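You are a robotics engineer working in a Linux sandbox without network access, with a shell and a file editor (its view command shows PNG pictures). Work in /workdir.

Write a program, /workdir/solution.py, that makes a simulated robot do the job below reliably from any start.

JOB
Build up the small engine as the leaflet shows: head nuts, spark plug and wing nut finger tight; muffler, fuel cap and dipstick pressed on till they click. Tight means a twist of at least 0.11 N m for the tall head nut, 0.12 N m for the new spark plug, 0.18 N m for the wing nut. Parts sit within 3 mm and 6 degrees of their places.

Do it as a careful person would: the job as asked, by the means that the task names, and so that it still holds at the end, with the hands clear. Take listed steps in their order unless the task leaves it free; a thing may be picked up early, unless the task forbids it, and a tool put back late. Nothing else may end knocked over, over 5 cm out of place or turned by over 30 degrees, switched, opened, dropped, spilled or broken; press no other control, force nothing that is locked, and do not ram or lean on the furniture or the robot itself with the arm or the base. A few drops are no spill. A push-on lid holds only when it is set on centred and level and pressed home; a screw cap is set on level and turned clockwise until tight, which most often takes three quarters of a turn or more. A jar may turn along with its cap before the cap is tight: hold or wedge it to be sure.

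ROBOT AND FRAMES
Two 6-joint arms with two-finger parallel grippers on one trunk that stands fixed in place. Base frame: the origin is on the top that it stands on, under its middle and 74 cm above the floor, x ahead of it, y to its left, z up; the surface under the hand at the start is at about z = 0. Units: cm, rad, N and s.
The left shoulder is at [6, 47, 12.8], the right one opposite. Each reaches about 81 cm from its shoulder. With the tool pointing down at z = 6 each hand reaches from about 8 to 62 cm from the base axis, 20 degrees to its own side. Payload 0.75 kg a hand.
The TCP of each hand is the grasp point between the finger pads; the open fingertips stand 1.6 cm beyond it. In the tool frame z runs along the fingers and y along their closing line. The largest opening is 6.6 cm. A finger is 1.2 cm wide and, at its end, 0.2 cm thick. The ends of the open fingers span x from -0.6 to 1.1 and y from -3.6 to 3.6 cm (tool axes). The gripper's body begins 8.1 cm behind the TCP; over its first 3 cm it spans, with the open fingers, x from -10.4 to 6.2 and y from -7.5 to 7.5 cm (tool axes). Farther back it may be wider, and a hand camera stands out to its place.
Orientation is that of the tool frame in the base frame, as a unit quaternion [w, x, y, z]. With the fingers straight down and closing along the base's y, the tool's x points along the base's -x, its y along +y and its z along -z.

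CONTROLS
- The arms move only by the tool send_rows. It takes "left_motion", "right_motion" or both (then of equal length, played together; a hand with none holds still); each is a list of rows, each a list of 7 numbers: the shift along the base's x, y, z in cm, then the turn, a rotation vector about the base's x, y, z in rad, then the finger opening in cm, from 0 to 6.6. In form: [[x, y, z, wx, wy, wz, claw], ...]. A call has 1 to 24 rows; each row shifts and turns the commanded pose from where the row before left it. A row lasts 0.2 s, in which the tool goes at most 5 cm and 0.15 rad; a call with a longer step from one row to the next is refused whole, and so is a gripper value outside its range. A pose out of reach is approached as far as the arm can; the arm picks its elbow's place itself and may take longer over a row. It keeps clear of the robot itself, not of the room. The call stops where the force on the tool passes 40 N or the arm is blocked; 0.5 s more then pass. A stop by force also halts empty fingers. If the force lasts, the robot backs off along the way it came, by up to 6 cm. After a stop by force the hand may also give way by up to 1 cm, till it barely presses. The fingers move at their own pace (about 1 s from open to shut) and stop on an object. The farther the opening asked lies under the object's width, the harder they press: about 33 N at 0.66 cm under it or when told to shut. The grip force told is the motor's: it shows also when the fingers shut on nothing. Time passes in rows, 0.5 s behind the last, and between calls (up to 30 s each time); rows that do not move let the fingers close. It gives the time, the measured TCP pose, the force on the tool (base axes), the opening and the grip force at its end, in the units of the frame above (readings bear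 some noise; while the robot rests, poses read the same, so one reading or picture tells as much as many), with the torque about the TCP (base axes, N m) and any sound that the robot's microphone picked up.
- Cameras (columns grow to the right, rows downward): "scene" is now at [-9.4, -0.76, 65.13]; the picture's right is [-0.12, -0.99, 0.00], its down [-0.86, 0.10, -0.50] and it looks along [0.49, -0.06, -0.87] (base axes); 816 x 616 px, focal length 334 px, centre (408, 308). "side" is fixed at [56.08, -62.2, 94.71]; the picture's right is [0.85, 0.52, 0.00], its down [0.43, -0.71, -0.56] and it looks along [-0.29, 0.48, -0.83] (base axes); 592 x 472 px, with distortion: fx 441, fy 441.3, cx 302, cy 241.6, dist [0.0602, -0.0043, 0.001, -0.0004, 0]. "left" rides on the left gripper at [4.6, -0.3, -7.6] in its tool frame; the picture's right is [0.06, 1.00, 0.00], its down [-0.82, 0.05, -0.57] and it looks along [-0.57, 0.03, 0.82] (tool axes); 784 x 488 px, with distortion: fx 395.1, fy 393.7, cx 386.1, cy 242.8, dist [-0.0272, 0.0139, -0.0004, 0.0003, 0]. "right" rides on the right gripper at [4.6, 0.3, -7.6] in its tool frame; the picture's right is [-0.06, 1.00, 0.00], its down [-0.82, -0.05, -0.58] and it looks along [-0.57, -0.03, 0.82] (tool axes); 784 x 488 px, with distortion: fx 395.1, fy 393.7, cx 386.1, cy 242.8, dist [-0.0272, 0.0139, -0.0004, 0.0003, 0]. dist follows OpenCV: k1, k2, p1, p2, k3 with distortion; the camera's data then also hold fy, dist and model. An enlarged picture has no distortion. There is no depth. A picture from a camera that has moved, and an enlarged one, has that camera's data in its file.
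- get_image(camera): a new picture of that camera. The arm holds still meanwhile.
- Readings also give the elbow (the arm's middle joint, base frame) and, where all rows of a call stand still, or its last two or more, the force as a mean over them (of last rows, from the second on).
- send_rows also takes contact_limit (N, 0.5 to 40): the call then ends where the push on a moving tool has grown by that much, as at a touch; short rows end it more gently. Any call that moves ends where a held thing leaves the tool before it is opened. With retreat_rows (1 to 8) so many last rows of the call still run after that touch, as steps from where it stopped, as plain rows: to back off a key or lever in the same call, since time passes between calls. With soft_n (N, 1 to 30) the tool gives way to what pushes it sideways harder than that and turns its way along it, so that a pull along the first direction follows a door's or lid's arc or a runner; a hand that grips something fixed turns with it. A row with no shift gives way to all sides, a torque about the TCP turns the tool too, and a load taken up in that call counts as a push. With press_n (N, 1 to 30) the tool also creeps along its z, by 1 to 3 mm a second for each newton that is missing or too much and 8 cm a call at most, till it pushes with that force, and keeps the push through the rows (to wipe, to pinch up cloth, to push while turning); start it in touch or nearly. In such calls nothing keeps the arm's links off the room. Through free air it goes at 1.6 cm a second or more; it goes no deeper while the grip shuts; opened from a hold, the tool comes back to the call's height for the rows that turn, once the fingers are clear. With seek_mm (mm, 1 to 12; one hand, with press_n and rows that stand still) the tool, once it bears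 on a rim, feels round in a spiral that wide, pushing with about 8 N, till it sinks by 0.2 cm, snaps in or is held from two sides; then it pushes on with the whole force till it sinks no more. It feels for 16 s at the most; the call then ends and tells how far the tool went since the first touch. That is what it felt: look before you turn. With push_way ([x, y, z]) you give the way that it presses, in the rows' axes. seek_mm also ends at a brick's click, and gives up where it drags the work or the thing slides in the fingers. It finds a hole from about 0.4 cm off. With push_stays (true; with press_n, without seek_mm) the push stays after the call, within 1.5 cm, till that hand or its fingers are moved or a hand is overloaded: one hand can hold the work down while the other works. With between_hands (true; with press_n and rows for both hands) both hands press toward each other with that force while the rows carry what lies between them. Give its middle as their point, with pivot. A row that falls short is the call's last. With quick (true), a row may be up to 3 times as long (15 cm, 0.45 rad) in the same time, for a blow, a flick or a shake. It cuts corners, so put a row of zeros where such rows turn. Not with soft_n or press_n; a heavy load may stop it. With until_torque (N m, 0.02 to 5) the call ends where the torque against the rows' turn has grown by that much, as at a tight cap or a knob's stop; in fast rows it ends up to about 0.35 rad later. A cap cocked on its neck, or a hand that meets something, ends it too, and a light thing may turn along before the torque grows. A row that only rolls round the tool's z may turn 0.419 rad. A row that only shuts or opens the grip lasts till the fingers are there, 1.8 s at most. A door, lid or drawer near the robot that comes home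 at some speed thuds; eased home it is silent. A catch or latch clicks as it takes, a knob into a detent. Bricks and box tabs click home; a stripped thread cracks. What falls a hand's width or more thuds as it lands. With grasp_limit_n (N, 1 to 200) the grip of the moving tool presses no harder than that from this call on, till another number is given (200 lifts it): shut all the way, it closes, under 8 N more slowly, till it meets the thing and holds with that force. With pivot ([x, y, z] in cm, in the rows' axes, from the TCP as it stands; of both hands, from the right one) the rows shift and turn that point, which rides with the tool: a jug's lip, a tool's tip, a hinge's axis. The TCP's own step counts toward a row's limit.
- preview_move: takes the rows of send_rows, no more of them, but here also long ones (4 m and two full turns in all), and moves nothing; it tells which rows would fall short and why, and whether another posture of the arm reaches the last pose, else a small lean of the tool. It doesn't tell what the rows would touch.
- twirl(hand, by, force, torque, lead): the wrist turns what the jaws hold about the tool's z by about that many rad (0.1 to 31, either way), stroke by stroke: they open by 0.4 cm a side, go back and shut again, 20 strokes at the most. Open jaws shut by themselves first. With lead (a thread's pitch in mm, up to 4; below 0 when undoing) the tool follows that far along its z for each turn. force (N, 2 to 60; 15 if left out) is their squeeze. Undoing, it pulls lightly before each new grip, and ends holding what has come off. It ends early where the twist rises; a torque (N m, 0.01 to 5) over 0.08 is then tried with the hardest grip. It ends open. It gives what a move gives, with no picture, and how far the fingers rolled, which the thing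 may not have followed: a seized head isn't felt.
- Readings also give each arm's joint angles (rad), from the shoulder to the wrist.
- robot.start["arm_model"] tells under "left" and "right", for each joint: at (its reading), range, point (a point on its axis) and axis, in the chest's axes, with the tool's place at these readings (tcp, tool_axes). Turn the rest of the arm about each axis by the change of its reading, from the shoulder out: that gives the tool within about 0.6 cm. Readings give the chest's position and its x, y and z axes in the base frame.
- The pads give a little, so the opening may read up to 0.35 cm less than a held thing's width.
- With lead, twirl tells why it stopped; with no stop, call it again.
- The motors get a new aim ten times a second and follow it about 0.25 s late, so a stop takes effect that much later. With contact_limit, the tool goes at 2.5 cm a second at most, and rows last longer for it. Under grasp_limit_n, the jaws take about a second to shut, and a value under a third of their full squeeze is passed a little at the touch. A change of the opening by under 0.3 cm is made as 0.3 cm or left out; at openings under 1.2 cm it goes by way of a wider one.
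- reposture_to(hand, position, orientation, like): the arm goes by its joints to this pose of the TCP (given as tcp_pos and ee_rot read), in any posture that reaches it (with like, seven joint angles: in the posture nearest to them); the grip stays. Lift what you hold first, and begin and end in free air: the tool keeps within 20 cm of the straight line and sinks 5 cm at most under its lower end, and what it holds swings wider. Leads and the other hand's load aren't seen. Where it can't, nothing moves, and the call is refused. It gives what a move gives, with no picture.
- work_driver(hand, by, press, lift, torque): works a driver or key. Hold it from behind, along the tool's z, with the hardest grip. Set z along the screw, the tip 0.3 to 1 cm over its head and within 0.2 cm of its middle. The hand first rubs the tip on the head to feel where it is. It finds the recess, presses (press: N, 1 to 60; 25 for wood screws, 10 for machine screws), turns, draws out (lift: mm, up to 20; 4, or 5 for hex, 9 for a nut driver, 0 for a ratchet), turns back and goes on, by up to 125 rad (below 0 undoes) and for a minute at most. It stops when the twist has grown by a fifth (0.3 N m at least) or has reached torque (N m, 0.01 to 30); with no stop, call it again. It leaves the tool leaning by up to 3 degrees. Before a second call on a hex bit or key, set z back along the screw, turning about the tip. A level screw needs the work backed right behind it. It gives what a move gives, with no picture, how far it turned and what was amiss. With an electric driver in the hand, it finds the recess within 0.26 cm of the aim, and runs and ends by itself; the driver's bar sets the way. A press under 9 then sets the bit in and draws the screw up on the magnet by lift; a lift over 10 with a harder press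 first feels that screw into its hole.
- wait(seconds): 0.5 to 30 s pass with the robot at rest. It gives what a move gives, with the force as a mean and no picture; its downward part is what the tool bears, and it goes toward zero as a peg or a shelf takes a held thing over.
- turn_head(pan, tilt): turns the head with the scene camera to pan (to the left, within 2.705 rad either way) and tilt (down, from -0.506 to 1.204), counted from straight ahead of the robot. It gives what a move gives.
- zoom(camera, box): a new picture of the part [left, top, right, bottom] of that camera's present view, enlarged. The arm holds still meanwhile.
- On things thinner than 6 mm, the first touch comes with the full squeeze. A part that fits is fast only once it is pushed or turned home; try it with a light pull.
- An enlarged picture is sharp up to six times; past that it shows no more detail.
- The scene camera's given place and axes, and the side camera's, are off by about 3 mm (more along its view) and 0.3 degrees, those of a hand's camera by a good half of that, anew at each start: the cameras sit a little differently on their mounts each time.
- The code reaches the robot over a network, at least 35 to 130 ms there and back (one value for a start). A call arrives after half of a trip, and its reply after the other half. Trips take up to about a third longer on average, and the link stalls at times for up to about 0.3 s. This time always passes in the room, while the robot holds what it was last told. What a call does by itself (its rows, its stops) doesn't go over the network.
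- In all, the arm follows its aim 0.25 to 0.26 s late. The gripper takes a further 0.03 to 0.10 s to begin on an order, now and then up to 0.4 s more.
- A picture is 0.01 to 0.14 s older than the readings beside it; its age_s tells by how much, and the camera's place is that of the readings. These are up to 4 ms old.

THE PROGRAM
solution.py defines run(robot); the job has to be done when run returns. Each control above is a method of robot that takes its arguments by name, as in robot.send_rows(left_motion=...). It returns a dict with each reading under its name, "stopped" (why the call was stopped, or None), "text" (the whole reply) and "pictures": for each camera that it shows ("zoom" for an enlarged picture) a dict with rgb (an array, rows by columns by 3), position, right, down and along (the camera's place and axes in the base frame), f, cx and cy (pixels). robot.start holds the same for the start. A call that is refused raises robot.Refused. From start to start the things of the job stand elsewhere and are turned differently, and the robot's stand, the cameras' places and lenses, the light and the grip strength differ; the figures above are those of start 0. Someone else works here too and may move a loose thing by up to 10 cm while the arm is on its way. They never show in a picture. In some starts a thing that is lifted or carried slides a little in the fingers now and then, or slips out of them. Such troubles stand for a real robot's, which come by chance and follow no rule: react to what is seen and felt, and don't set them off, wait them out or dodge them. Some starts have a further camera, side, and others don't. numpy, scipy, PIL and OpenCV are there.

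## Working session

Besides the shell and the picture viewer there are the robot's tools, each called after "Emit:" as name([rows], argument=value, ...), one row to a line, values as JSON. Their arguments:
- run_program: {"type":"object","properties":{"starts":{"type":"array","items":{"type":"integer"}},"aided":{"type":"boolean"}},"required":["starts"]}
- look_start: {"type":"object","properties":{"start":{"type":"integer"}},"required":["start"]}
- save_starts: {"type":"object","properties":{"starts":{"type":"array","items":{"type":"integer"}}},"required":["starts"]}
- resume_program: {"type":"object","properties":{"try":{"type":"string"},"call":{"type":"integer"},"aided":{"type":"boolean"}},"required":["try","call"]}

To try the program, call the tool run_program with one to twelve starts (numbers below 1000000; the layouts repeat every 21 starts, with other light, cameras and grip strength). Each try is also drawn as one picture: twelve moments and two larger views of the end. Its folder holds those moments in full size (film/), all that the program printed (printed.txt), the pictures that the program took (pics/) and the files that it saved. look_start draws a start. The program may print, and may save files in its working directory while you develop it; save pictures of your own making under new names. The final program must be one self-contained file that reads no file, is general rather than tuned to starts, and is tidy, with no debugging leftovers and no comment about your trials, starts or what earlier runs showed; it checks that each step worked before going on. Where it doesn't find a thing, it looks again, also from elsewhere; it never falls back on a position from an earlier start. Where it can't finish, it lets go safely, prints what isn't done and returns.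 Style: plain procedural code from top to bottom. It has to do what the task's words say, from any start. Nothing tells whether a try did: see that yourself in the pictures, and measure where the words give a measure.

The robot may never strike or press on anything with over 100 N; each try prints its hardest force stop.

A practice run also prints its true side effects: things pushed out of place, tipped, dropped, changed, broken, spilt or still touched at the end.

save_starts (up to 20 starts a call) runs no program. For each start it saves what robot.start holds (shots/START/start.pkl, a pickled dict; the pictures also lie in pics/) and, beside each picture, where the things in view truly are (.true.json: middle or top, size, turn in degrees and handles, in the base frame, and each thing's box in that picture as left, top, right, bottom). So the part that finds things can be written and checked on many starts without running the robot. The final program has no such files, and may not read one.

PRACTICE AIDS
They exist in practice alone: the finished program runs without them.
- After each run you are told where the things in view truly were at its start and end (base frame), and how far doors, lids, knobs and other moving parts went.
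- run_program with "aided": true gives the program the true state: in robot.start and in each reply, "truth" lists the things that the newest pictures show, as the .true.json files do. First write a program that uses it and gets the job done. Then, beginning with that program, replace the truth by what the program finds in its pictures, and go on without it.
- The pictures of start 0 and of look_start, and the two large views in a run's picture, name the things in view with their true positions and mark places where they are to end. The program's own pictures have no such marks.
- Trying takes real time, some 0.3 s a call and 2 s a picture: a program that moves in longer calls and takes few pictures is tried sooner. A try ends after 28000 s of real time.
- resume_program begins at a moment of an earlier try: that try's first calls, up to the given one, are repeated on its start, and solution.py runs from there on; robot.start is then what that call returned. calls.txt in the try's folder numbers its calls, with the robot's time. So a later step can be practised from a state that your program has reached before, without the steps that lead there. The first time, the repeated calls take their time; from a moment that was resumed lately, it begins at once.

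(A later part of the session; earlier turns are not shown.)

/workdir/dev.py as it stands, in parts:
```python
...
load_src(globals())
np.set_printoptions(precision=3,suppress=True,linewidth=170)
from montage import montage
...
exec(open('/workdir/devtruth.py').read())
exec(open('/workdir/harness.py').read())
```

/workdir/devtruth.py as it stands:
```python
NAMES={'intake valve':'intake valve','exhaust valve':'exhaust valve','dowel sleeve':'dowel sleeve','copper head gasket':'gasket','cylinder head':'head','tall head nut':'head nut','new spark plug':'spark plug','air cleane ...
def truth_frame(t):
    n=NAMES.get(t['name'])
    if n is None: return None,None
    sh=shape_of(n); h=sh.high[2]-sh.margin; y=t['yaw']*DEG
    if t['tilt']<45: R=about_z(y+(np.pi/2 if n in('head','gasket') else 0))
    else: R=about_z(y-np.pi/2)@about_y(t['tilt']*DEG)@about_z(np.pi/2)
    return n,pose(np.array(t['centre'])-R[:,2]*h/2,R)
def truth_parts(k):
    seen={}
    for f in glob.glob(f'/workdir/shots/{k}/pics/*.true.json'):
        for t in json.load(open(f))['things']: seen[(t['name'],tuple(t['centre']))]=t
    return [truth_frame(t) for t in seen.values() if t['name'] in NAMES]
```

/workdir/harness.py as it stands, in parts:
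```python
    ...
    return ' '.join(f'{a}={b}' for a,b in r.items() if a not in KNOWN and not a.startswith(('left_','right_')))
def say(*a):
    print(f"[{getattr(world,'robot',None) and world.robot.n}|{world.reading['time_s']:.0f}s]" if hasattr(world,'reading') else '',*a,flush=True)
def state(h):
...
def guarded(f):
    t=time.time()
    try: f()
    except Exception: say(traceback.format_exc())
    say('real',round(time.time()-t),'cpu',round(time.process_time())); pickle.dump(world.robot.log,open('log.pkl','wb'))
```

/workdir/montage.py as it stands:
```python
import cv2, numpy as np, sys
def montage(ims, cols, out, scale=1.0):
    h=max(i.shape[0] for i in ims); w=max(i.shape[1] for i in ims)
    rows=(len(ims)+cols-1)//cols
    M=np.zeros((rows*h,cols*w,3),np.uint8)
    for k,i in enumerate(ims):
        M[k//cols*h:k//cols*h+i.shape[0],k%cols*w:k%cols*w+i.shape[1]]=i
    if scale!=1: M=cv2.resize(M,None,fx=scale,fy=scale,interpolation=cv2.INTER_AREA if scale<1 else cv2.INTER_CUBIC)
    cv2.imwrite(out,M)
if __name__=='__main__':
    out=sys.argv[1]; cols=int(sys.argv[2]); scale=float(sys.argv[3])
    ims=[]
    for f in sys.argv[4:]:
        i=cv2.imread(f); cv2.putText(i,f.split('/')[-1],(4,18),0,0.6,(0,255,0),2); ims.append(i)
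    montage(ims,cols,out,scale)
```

Emit:
run_program(starts=[0,2,3], aided=true)

```text
start 0: the program ran to its end; ended at 64 s after 36 calls; force stops 0; side effects: none; picture: runs/009_start0/film.png
truly, at the start (base frame, cm): intake valve middle [32.3, -14.5, 0.7], turned -75.0 degrees; exhaust valve middle [46.8, -5.1, 0.7], turned 37.0 degrees; dowel sleeve middle [34.8, 41.2, 0.7], turned -97.0 degrees; dowel sleeve middle [57.3, 13.1, 0.7], turned 85.0 degrees; copper head gasket middle [49.7, 26.7, 1.3], turned -80.0 degrees; cylinder head middle [18.5, 20.4, 1.5], turned -111.0 degrees; air cleaner pan middle [50.0, 5.9, 0.7], turned -89.0 degrees; pleated element middle [10.1, -0.3, 1.8], turned -158.0 degrees; air cleaner lid middle [20.8, -31.1, 0.6], turned -23.0 degrees; tank strainer middle [20.0, -0.8, 1.6], turned 99.0 degrees; tall head nut middle [7.6, -25.2, 0.9], turned -25.0 degrees; tall head nut middle [21.6, -46.8, 0.9], turned 80.0 degrees; tall head nut middle [27.5, -21.5, 0.9], turned -105.0 degrees; tall head nut middle [16.9, -19.5, 0.9], turned -143.0 degrees; new spark plug middle [44.0, -32.8, 6.4], turned -96.0 degrees; wing nut middle [36.3, -42.3, 0.8], turned -38.0 degrees
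truly, at the end (base frame, cm): intake valve middle [32.3, -14.5, 0.7], turned -75.0 degrees; exhaust valve middle [46.8, -5.1, 0.7], turned 37.0 degrees; dowel sleeve middle [34.8, 41.2, 0.7], turned -97.0 degrees; dowel sleeve middle [57.3, 13.1, 0.7], turned 85.0 degrees; copper head gasket middle [49.7, 26.7, 1.3], turned -80.0 degrees; cylinder head middle [18.5, 20.4, 1.5], turned -111.0 degrees; air cleaner pan middle [50.0, 5.9, 0.7], turned -89.0 degrees; pleated element middle [10.1, -0.3, 1.8], turned -158.0 degrees; air cleaner lid middle [20.8, -31.1, 0.6], turned -23.0 degrees; tank strainer middle [20.0, -0.8, 1.6], turned 99.0 degrees; tall head nut middle [7.6, -25.2, 0.9], turned -25.0 degrees; tall head nut middle [21.6, -46.8, 0.9], turned 80.0 degrees; tall head nut middle [27.5, -21.5, 0.9], turned -105.0 degrees; tall head nut middle [16.9, -19.5, 0.9], turned -143.0 degrees; new spark plug middle [44.0, -32.8, 6.4], turned -96.0 degrees; wing nut middle [36.3, -42.3, 0.8], turned -38.0 degrees
[7|12s]   engine scene score 0.72 n 1265 off [-0.035 -0.033  0.191] [ 0.2 -0.1  0.1] left [-0.001 -0.     0.001]
[15|17s]   engine left score 0.64 n 736 off [-0.05  -0.526  0.356] [ 0.8 -1.7 -1.4] left [-0.001  0.     0.001]
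[17|21s]   engine left score 0.64 n 708 off [ 0.127 -0.048  0.122] [ 0.1 -0.1  0. ] left [-0.002 -0.002  0.006]
[19|26s]   engine left score 0.69 n 770 off [-0.019  0.001 -0.051] [0.  0.3 0. ] left [ 0.003 -0.005 -0.012]
[21|29s]   engine left score 0.60 n 724 off [-0.021 -0.005 -0.076] [-0.  -0.1  0.1] left [-0.004 -0.016 -0.029]
[24|36s]   engine left score 0.70 n 715 off [ 0.008  0.009 -0.008] [-0.1  0.  -0. ] left [ 0.003  0.004 -0.005]
[27|45s]   engine right score 0.63 n 828 off [-0.091  0.347  0.511] [-0.  -2.9  1.1] left [-0.001 -0.    -0.   ]
[29|48s]   engine right score 0.64 n 749 off [-0.185  0.038 -0.065] [-0.2  0.   0.1] left [-0.004  0.001  0.004]
[31|54s]   engine right score 0.66 n 621 off [ 0.045 -0.073 -0.033] [-0.1  0.3 -0.1] left [ 0.008 -0.001 -0.007]
[33|57s]   engine right score 0.57 n 572 off [-0.029  0.008 -0.092] [ 0.  -0.2 -0. ] left [-0.003  0.012 -0.036]
[36|64s]   engine right score 0.68 n 791 off [-0.016 -0.012  0.008] [0.1 0.1 0. ] left [-0.007 -0.007  0.007]
[36|64s] [31.981  2.356  0.06  -0.005  0.229  0.178 -0.081 -0.002  0.007  0.003  0.01  -0.001  0.007 -0.03  -0.003 -0.007  0.073 -0.059  0.031  0.002  0.001  0.001 -0.025 -0.001
  0.002  0.045  0.02   0.003  0.052  0.064  0.143  0.002  0.    -0.   ]
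[36|64s] truth ['air cleaner lid', 'air cleaner pan', 'copper head gasket', 'cylinder head', 'dowel sleeve', 'dowel sleeve', 'exhaust valve', 'intake valve', 'new spark plug', 'pleated element', 'tall head nut', 'tall head nut', 'tall head nut', 'tall head nut', 'tank strainer', 'wing nut']
[36|64s] == checkpoint calibrated
[36|64s] == checkpoint intake valve
[36|64s]   plan intake valve at [ 35.6 -13.6   0.2] inf
[36|64s] Traceback (most recent call last):
  File "<string>", line 94, in guarded
  File "solution.py", line 13, in job
    checkpoint(n); set_on(p,seat)
                   ~~~~~~^^^^^^^^
  File "/workdir/src/k_handling.py", line 115, in set_on
    raise Trouble(f'no grasp for the {part.name}')
<run_path>.Trouble: no grasp for the intake valve

[36|64s] real 67 cpu 5

start 2: the program ran to its end; ended at 196 s after 151 calls; force stops 0; side effects: none; picture: runs/009_start2/film.png
truly, at the start (base frame, cm): intake valve middle [13.8, -14.3, 0.7], turned -143.0 degrees; exhaust valve middle [5.5, -32.0, 0.7], turned 61.0 degrees; dowel sleeve middle [22.7, 49.7, 0.7], turned 29.0 degrees; copper head gasket middle [42.1, 23.5, 1.3], turned -91.0 degrees; cylinder head middle [52.9, 3.6, 1.5], turned 77.0 degrees; air cleaner pan middle [13.3, 6.9, 0.7], turned 58.0 degrees; pleated element middle [30.4, -30.1, 1.8], turned 77.0 degrees; air cleaner lid middle [31.9, -48.7, 0.6], turned 132.0 degrees; tank strainer middle [23.4, 21.3, 1.6], turned -158.0 degrees; tall head nut middle [31.8, -17.8, 0.9], turned -49.0 degrees; tall head nut middle [43.0, -43.2, 0.9], turned -35.0 degrees; tall head nut middle [24.3, -31.9, 0.9], turned 65.0 degrees; tall head nut middle [23.7, -15.0, 0.9], turned -91.0 degrees; new spark plug middle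 [45.3, -21.7, 6.4], turned -89.0 degrees; wing nut middle [39.9, -36.8, 0.8], turned 173.0 degrees; muffler middle [46.3, 40.7, 2.1], turned -106.0 degrees
truly, at the end (base frame, cm): intake valve middle [13.8, -14.3, 0.7], turned -143.0 degrees; exhaust valve middle [5.5, -32.0, 0.7], turned 61.0 degrees; dowel sleeve middle [22.7, 49.7, 0.7], turned 29.0 degrees; dowel sleeve middle [41.4, 1.3, 0.7], turned -178.0 degrees; copper head gasket middle [42.1, 23.5, 1.3], turned -91.0 degrees; cylinder head middle [52.9, 3.6, 1.5], turned 77.0 degrees; air cleaner pan middle [28.9, -8.1, 15.7], turned 31.0 degrees; pleated element middle [28.9, -7.9, 17.1], turned 101.0 degrees; air cleaner lid middle [29.0, -7.9, 18.6], turned -165.0 degrees; tank strainer middle [33.3, 13.7, 14.3], turned -117.0 degrees; tall head nut middle [31.8, -17.8, 0.9], turned -49.0 degrees; tall head nut middle [43.0, -43.2, 0.9], turned -35.0 degrees; tall head nut middle [24.3, -31.9, 0.9], turned 65.0 degrees; tall head nut middle [23.7, -15.0, 0.9], turned -91.0 degrees; new spark plug middle [45.3, -21.7, 6.4], turned -89.0 degrees; wing nut middle [39.9, -36.8, 0.8], turned 173.0 degrees
02   0.017] 0.35
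[113|149s]   engine right score 0.64 n 587 off [-0.004 -0.011  0.019] [-0. -0.  0.] left [-0.003 -0.009  0.016]
[113|149s]   held lid True score 0.53 n 110 off [-0.025 -0.002 -0.039] [ 2.4 -0.4  0.1] w=5.68 g=32.5 F=[-8.4, -15.0, -7.2] M=[0.15, -0.01, -0.06]
[113|149s]      truth off [-0.147 -0.151 -0.142] tilt 2.7 8
[120|154s]   settle 7 calls [-0.083 -0.08   0.062] 0.4
[121|156s]   over seat [-0.039 -0.026  0.668] w=5.68 g=33.0 F=[7.8, 14.6, 5.2] M=[-0.04, 0.12, 0.04]
[122|157s]   over seat [-0.056  0.032  0.315] w=5.68 g=32.8 F=[7.1, 13.0, 7.2] M=[0.0, 0.1, -0.12]
[123|158s]   fingers (6.779999999999999,) w=6.6 g=0.0 F=[8.1, 12.9, 3.7] M=[-0.05, 0.1, 0.01]
[126|160s] == checkpoint strainer
[126|160s]   plan strainer at [23.4 21.3  0. ] 0.79 left lean 7 [-0.9 -0.   2.3 -0.1  0.8  0.9] [-0.9  0.2  1.6 -0.   1.3  0.2]
[129|169s]   part strainer True score 0.74 n 169 off [ 0.076 -0.002 -0.003] [-1.8 -0.  -3.2]
[132|172s]   settle 2 calls [ 0.007 -0.008 -0.05 ] 0.3
[133|172s]   part strainer True score 0.68 n 180 off [-0.01  -0.006 -0.021] [-0.5 -0.1  0. ]
[134|173s]   settle 0 calls [-0.031 -0.009 -0.035] 0.35
[135|175s]   fingers (0,) w=3.37 g=12.6 F=[0.9, 0.4, 1.3] M=[0.05, -0.13, -0.06]
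[137|177s]   held strainer True score 0.72 n 164 off [-0.056  0.042  0.066] [-0.2 -0.2  0. ] w=3.37 g=12.7 F=[1.5, 0.6, -6.2] M=[-0.15, -0.08, -0.04]
[137|177s]      truth off [-0.012 -0.112 -0.085] tilt 2.3 0
[140|186s]   engine left score 0.62 n 327 off [-0.001  0.008 -0.013] [ 0.1 -0.  -0. ] left [-0.     0.005 -0.008]
[140|186s]   held strainer True score 0.78 n 165 off [ 0.153 -0.031 -0.161] [ 0.7  2.9 -0.1] w=3.37 g=12.6 F=[0.1, -0.6, 3.4] M=[0.11, 0.19, 0.05]
[140|186s]      truth off [-0.05   0.014  0.089] tilt 2.8 2
[142|188s]   settle 2 calls [ 0.075 -0.016  0.049] 0.32
[143|188s]   engine left score 0.62 n 306 off [ 0.006  0.007 -0.01 ] [ 0.1 -0.1  0. ] left [ 0.005  0.006 -0.008]
[143|188s]   held strainer True score 0.80 n 165 off [-0.022  0.01  -0.015] [-0.1  0.   0. ] w=3.37 g=12.8 F=[3.1, -2.6, 2.0] M=[0.1, 0.17, -0.16]
[143|188s]      truth off [-0.013 -0.006  0.045] tilt 0.4 1
[145|189s]   settle 2 calls [ 0.009 -0.051  0.027] 0.19
[146|191s]   over seat [ 0.049 -0.071  2.237] w=3.37 g=12.6 F=[-0.3, -2.0, 3.9] M=[0.14, 0.14, 0.1]
[147|193s]   over seat [-0.021 -0.036  0.637] w=3.37 g=12.7 F=[1.2, -0.5, 9.3] M=[0.25, 0.25, -0.05]
[148|194s]   fingers (4.47,) w=4.47 g=0.1 F=[1.0, -0.1, 0.5] M=[-0.01, 0.09, -0.04]
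[151|196s] real 214 cpu 9

start 3: the program ran to its end; ended at 60 s after 36 calls; force stops 0; side effects: none; picture: runs/009_start3/film.png
truly, at the start (base frame, cm): intake valve middle [52.4, 6.8, 0.7], turned -120.0 degrees; exhaust valve middle [33.1, -19.0, 0.7], turned 127.0 degrees; dowel sleeve middle [31.3, 18.8, 0.7], turned 170.0 degrees; dowel sleeve middle [51.7, 22.7, 0.7], turned 131.0 degrees; copper head gasket middle [41.5, 28.5, 1.3], turned -90.0 degrees; cylinder head middle [6.6, 23.9, 1.5], turned 149.0 degrees; air cleaner pan middle [29.2, -35.7, 0.7], turned 39.0 degrees; pleated element middle [52.8, -1.5, 1.8], turned -18.0 degrees; air cleaner lid middle [19.0, -16.2, 0.6], turned 50.0 degrees; tank strainer middle [29.6, 28.8, 1.6], turned -78.0 degrees; tall head nut middle [9.9, -3.3, 0.9], turned 56.0 degrees; tall head nut middle [42.6, -5.3, 0.9], turned 39.0 degrees; tall head nut middle [11.1, 2.9, 0.9], turned -56.0 degrees; tall head nut middle [16.3, -39.1, 0.9], turned -174.0 degrees; new spark plug middle [46.4, -30.9, 6.4], turned -86.0 degrees; wing nut middle [18.3, -32.9, 0.8], turned 20.0 degrees
truly, at the end (base frame, cm): intake valve middle [52.4, 6.8, 0.7], turned -120.0 degrees; exhaust valve middle [33.1, -19.0, 0.7], turned 127.0 degrees; dowel sleeve middle [31.3, 18.8, 0.7], turned 170.0 degrees; dowel sleeve middle [51.7, 22.7, 0.7], turned 131.0 degrees; copper head gasket middle [41.5, 28.5, 1.3], turned -90.0 degrees; cylinder head middle [6.6, 23.9, 1.5], turned 149.0 degrees; air cleaner pan middle [29.2, -35.7, 0.7], turned 39.0 degrees; pleated element middle [52.8, -1.5, 1.8], turned -18.0 degrees; air cleaner lid middle [19.0, -16.2, 0.6], turned 50.0 degrees; tank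 strainer middle [29.6, 28.8, 1.6], turned -78.0 degrees; tall head nut middle [9.9, -3.3, 0.9], turned 56.0 degrees; tall head nut middle [42.6, -5.3, 0.9], turned 39.0 degrees; tall head nut middle [11.1, 2.9, 0.9], turned -56.0 degrees; tall head nut middle [16.3, -39.1, 0.9], turned -174.0 degrees; new spark plug middle [46.4, -30.9, 6.4], turned -86.0 degrees; wing nut middle [18.3, -32.9, 0.8], turned 20.0 degrees
[7|8s]   engine scene score 0.70 n 1263 off [-0.083 -0.018  0.353] [0.1 0.  0.1] left [-0.    -0.     0.001]
[15|13s]   engine left score 0.60 n 736 off [-0.152  0.97  -0.156] [0.3 1.9 1.7] left [-0.001  0.001  0.002]
[17|16s]   engine left score 0.61 n 706 off [ 0.018 -0.4    0.13 ] [-0.6 -0.3 -0.1] left [ 0.002 -0.004 -0.002]
[19|22s]   engine left score 0.66 n 761 off [ 0.11   0.143 -0.077] [ 0.1  0.2 -0.1] left [ 0.021 -0.    -0.02 ]
[21|26s]   engine left score 0.58 n 711 off [ 0.006  0.166 -0.19 ] [0.  0.5 0.2] left [-0.006 -0.005 -0.05 ]
[24|32s]   engine left score 0.67 n 705 off [-0.016  0.065 -0.025] [-0.   0.2 -0. ] left [-0.005  0.032 -0.009]
[27|41s]   engine right score 0.64 n 764 off [-1.472  0.686  0.73 ] [ 4.   4.5 -1.3] left [ 0.001  0.001 -0.003]
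[29|44s]   engine right score 0.63 n 755 off [-0.026 -0.049 -0.12 ] [-0.  -0.3 -0.4] left [ 0.009 -0.001 -0.016]
[31|50s]   engine right score 0.67 n 632 off [ 0.006 -0.164 -0.138] [0.  0.1 0.2] left [ 0.006  0.    -0.031]
[33|53s]   engine right score 0.58 n 576 off [ 0.132 -0.214 -0.043] [ 0.1  0.4 -0. ] left [ 0.012 -0.014 -0.001]
[36|60s]   engine right score 0.65 n 794 off [-0.082 -0.055 -0.078] [0.1 0.2 0.2] left [-0.029 -0.022 -0.047]
[36|60s] [31.699  2.025 -0.023 -0.008 -0.147  0.184  0.317 -0.     0.003  0.002 -0.017  0.002  0.003  0.007 -0.024  0.026  0.103  0.088  0.277 -0.001  0.005  0.004  0.024  0.002
  0.008 -0.094  0.01  -0.004  0.087  0.071  0.122  0.006 -0.005 -0.004]
[36|60s] truth ['air cleaner lid', 'air cleaner pan', 'copper head gasket', 'cylinder head', 'dowel sleeve', 'dowel sleeve', 'exhaust valve', 'intake valve', 'new spark plug', 'pleated element', 'tall head nut', 'tall head nut', 'tall head nut', 'tall head nut', 'tank strainer', 'wing nut']
[36|60s] == checkpoint calibrated
[36|60s] == checkpoint dowel sleeve
[36|60s]   plan dowel sleeve at [31.3 18.8  0. ] inf
[36|60s] Traceback (most recent call last):
  File "<string>", line 94, in guarded
  File "solution.py", line 13, in job
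    checkpoint(n); set_on(p,seat)
                   ~~~~~~^^^^^^^^
  File "/workdir/src/k_handling.py", line 115, in set_on
    raise Trouble(f'no grasp for the {part.name}')
<run_path>.Trouble: no grasp for the dowel sleeve

[36|60s] real 63 cpu 5
```

```bash
cd /workdir && python3 - <<'EOF'
s=open('harness.py').read()
s=s.replace("""def say(*a):
    print(f"[{getattr(world,'robot',None) and world.robot.n}|{world.reading['time_s']:.0f}s]" if hasattr(world,'reading') else '',*a,flush=True)""",
"""def say(*a):
    with open('log.txt','a') as f: print(f"[{getattr(world,'robot',None) and world.robot.n}|{world.reading['time_s']:.0f}s]" if hasattr(world,'reading') else '',*a,file=f)""")
s=s.replace("except Exception: say(traceback.format_exc())","except Exception as e: say(traceback.format_exc()); print(repr(e))")
s=s.replace("np.set_printoptions","np.set_printoptions")
s+='''
def sheet(files,out='/workdir/v/a.png',cols=5,px=300):
    montage([cv2.resize(i,(px,px*i.shape[0]//i.shape[1]),interpolation=cv2.INTER_AREA) for i in map(cv2.imread,files)],cols,out)
'''
open('harness.py','w').write(s)
EOF
sed -i 's/precision=3/precision=2/' dev.py
cat > sheet.py <<'EOF'
import sys,cv2
from montage import montage
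cols,px=int(sys.argv[1]),int(sys.argv[2])
montage([cv2.resize(i,(px,px*i.shape[0]//i.shape[1]),interpolation=cv2.INTER_AREA if px<i.shape[1] else cv2.INTER_CUBIC) for i in map(cv2.imread,sys.argv[3:])],cols,'/workdir/v/a.png')
EOF
grep -v engine runs/009_start2/printed.txt | sed -n 5,62p | cut -c1-170; python3 sheet.py 5 300 $(ls runs/009_start2/ov/* | grep -v engine | head -15)
```

```text
[36|60s] == checkpoint pan
[36|60s]   plan pan at [13.3  6.9  0. ] 0.73 right lean 0 [ 1.4  0.8  1.   0.   1.3 -0.1] [ 1.   0.3  1.3  0.   1.5 -0. ]
[38|65s]   part pan True score 0.82 n 171 off [-0.083  0.025 -0.108] [-0.3 -0.  -0.2]
[46|72s]   settle 7 calls [-0.101  0.11  -0.098] 0.39
[47|72s]   part pan True score 0.82 n 202 off [-0.012 -0.007 -0.   ] [ 0.2  0.2 -0.4]
[50|75s]   settle 2 calls [ 0.041 -0.021 -0.03 ] 0.07
[51|76s]   fingers (0,) w=5.68 g=32.7 F=[-0.4, -5.7, 0.6] M=[0.11, -0.06, 0.05]
[53|78s]   held pan True score 0.76 n 182 off [ 0.03   0.027 -0.053] [ 0.  -0.1 -0. ] w=5.68 g=33.2 F=[0.2, -0.1, -6.4] M=[0.1, 0.01, -0.01]
[53|78s]      truth off [-0.129  0.093 -0.04 ] tilt 0.2 0
[55|83s]   held pan True score 0.75 n 182 off [ 0.029 -0.046  0.03 ] [0.1 0.2 0.4] w=5.68 g=32.9 F=[-1.2, -0.1, 1.8] M=[0.04, -0.08, -0.01]
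[55|83s]      truth off [-0.059 -0.043 -0.035] tilt 0.3 0
[56|84s]   settle 1 calls [-0.066  0.038  0.048] 0.44
[57|84s]   held pan True score 0.66 n 180 off [-0.042 -0.029  0.108] [ 1.8  0.8 -0.1] w=5.68 g=32.2 F=[8.7, 14.6, 4.5] M=[-0.11, -0.02, -0.06]
[57|84s]      truth off [-0.031 -0.115 -0.124] tilt 1.9 0
[62|88s]   settle 5 calls [-0.053  0.024 -0.02 ] 0.1
[63|89s]   over seat [-0.003 -0.043  4.56 ] w=5.68 g=32.5 F=[5.8, 13.2, 4.4] M=[-0.14, 0.01, -0.11]
[64|94s]   over seat [ 0.001  0.009 -0.089] w=5.68 g=33.0 F=[1.5, 1.6, 6.5] M=[-0.13, -0.03, -0.06]
[65|95s]   fingers (6.779999999999999,) w=6.6 g=0.1 F=[4.0, 5.4, 2.0] M=[-0.07, 0.12, 0.0]
[68|97s] == checkpoint element
[68|97s]   plan element at [ 30.4 -30.1   0. ] 0.25 right lean 0 [ 0.6  0.   2.2 -0.   0.9  0. ] [ 1.   0.3  1.2  0.   1.6 -0. ]
[70|101s]   part element True score 0.89 n 145 off [-0.17  -0.042 -0.142] [-0.1  0.   3.3]
[74|105s]   settle 3 calls [ 0.013  0.03  -0.024] 0.2
[75|105s]   part element True score 0.85 n 205 off [ 0.011 -0.03   0.046] [-0.  -0.  -0.1]
[77|107s]   settle 1 calls [ 0.002 -0.072 -0.051] 0.25
[78|109s]   fingers (0,) w=4.91 g=16.0 F=[-4.0, -2.6, -1.4] M=[0.06, 0.02, 0.03]
[80|110s]   held element True score 0.78 n 200 off [-0.029 -0.054  0.013] [ 0.4 -0.2  3. ] w=4.91 g=14.9 F=[-0.7, 0.6, -6.1] M=[0.04, -0.08, -0.02]
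[80|110s]      truth off [-0.204 -0.05  -0.144] tilt 0.7 1
[82|114s]   held element True score 0.77 n 201 off [-0.011  0.023  0.065] [-0.2  0.2 -3.3] w=4.91 g=15.7 F=[0.9, 1.5, 3.8] M=[-0.14, -0.03, -0.15]
[82|114s]      truth off [-0.036 -0.023 -0.186] tilt 0.7 1
[85|117s]   settle 3 calls [ 0.062  0.014 -0.037] 0.07
[86|117s]   held element True score 0.74 n 199 off [ 0.02   0.012 -0.045] [-0.1 -0.1 -2.2] w=4.91 g=15.7 F=[6.5, 11.8, 4.8] M=[0.11, -0.04, -0.13]
[86|117s]      truth off [-0.069 -0.065 -0.126] tilt 0.1 0
[90|120s]   settle 4 calls [0.001 0.014 0.043] 0.18
[91|122s]   over seat [0.099 0.054 4.313] w=4.91 g=15.3 F=[9.1, 14.6, 6.0] M=[-0.08, 0.07, 0.16]
[92|126s]   over seat [0.004 0.125 0.157] w=4.91 g=15.7 F=[7.1, 12.6, 3.6] M=[-0.13, -0.05, -0.07]
[93|127s]   fingers (6.01,) w=6.01 g=0.1 F=[7.4, 11.5, 3.4] M=[-0.1, 0.1, 0.01]
[96|129s] == checkpoint lid
[96|129s]   plan lid at [ 31.9 -48.7   0. ] 0.99 right lean 0 [-0.1 -0.   2.4  0.   0.8 -0. ] [ 1.   0.3  1.2  0.   1.6 -0. ]
[98|133s]   part lid True score 0.83 n 135 off [-0.261 -0.171 -0.086] [ 0.   0.1 -0.1]
[101|136s]   settle 2 calls [ 0.008 -0.015  0.041] 0.1
[102|136s]   part lid True score 0.85 n 140 off [-0.033  0.029  0.022] [-0.   0.2 -0. ]
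[105|139s]   settle 2 calls [-0.028  0.032 -0.025] 0.16
[106|140s]   fingers (0,) w=5.68 g=32.9 F=[7.5, -0.9, 0.2] M=[0.01, 0.15, 0.0]
[108|142s]   held lid True score 0.78 n 118 off [-0.003 -0.062 -0.008] [ 0.2 -0.3  0. ] w=5.68 g=33.1 F=[-0.3, 0.7, -7.1] M=[-0.05, -0.13, -0.07]
[108|142s]      truth off [-0.278 -0.132 -0.077] tilt 0.3 0
[110|147s]   held lid True score 0.51 n 109 off [0.124 0.056 0.118] [-1.2 -7.7  0.1] w=5.68 g=32.8 F=[8.2, 14.0, 5.9] M=[-0.13, -0.03, 0.03]
[110|147s]      truth off [-0.147 -0.121 -0.214] tilt 7.9 0
[112|149s]   settle 2 calls [ 0.058 -0.02   0.017] 0.35
[113|149s]   held lid True score 0.53 n 110 off [-0.025 -0.002 -0.039] [ 2.4 -0.4  0.1] w=5.68 g=32.5 F=[-8.4, -15.0, -7.2] M=[0.15, -0.01, -0.06]
[113|149s]      truth off [-0.147 -0.151 -0.142] tilt 2.7 8
[120|154s]   settle 7 calls [-0.083 -0.08   0.062] 0.4
[121|156s]   over seat [-0.039 -0.026  0.668] w=5.68 g=33.0 F=[7.8, 14.6, 5.2] M=[-0.04, 0.12, 0.04]
[122|157s]   over seat [-0.056  0.032  0.315] w=5.68 g=32.8 F=[7.1, 13.0, 7.2] M=[0.0, 0.1, -0.12]
[123|158s]   fingers (6.779999999999999,) w=6.6 g=0.0 F=[8.1, 12.9, 3.7] M=[-0.05, 0.1, 0.01]
[126|160s] == checkpoint strainer
[126|160s]   plan strainer at [23.4 21.3  0. ] 0.79 left lean 7 [-0.9 -0.   2.3 -0.1  0.8  0.9] [-0.9  0.2  1.6 -0.   1.3  0.2]
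[129|169s]   part strainer True score 0.74 n 169 off [ 0.076 -0.002 -0.003] [-1.8 -0.  -3.2]
[132|172s]   settle 2 calls [ 0.007 -0.008 -0.05 ] 0.3
```

View /workdir/v/a.png

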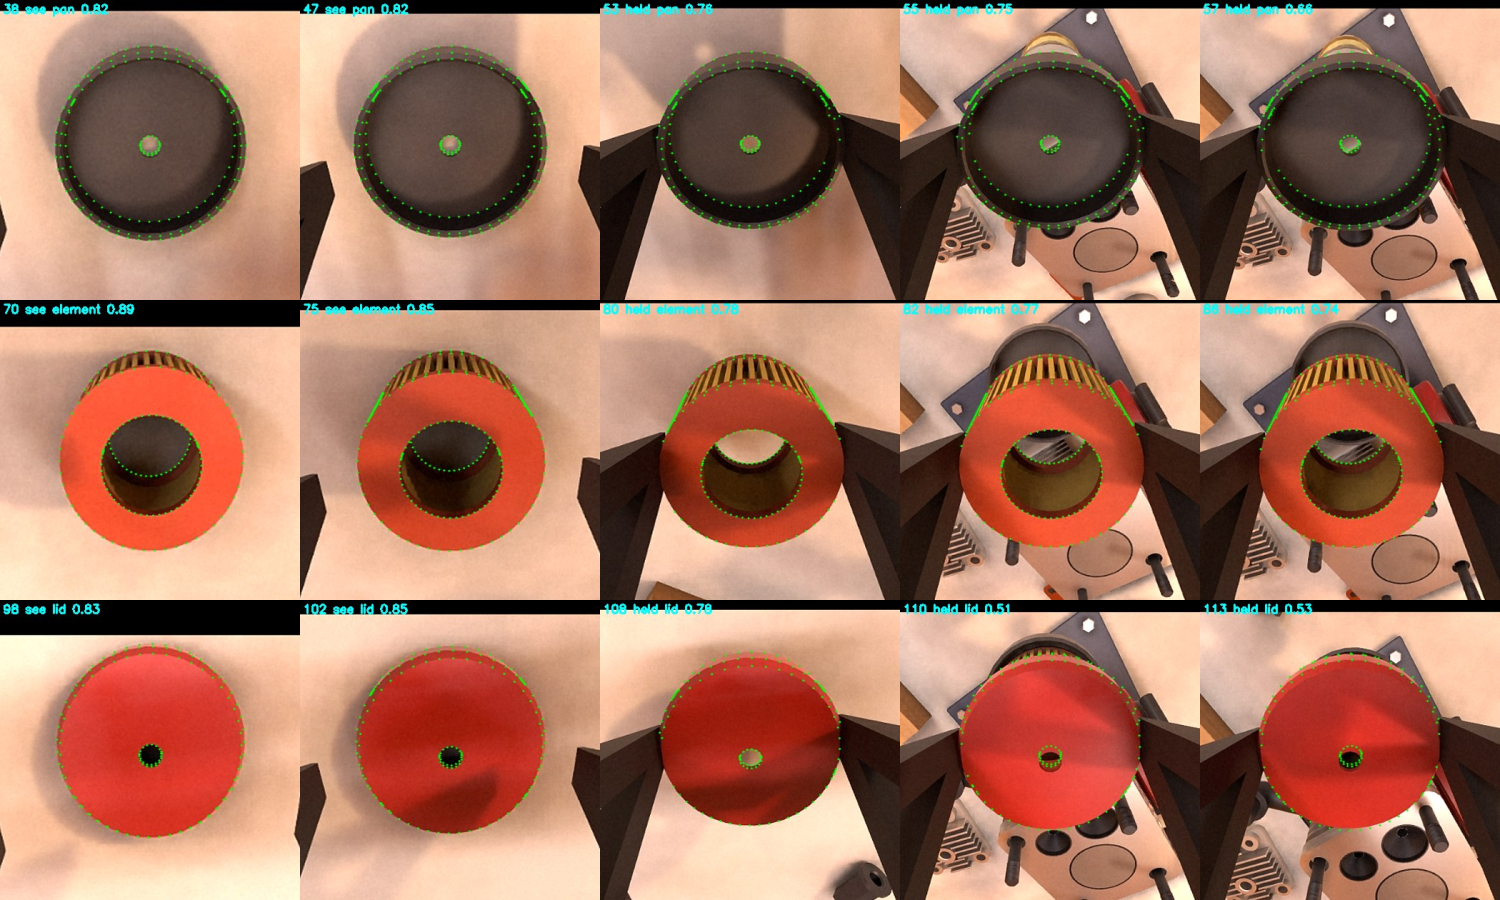

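```bash
cd /workdir && python3 sheet.py 2 700 runs/006_start7/pics/007_zoom.png runs/006_start7/pics/013_zoom.png runs/006_start7/pics/019_zoom.png runs/006_start7/pics/025_zoom.png
```

```text
(no output)
```

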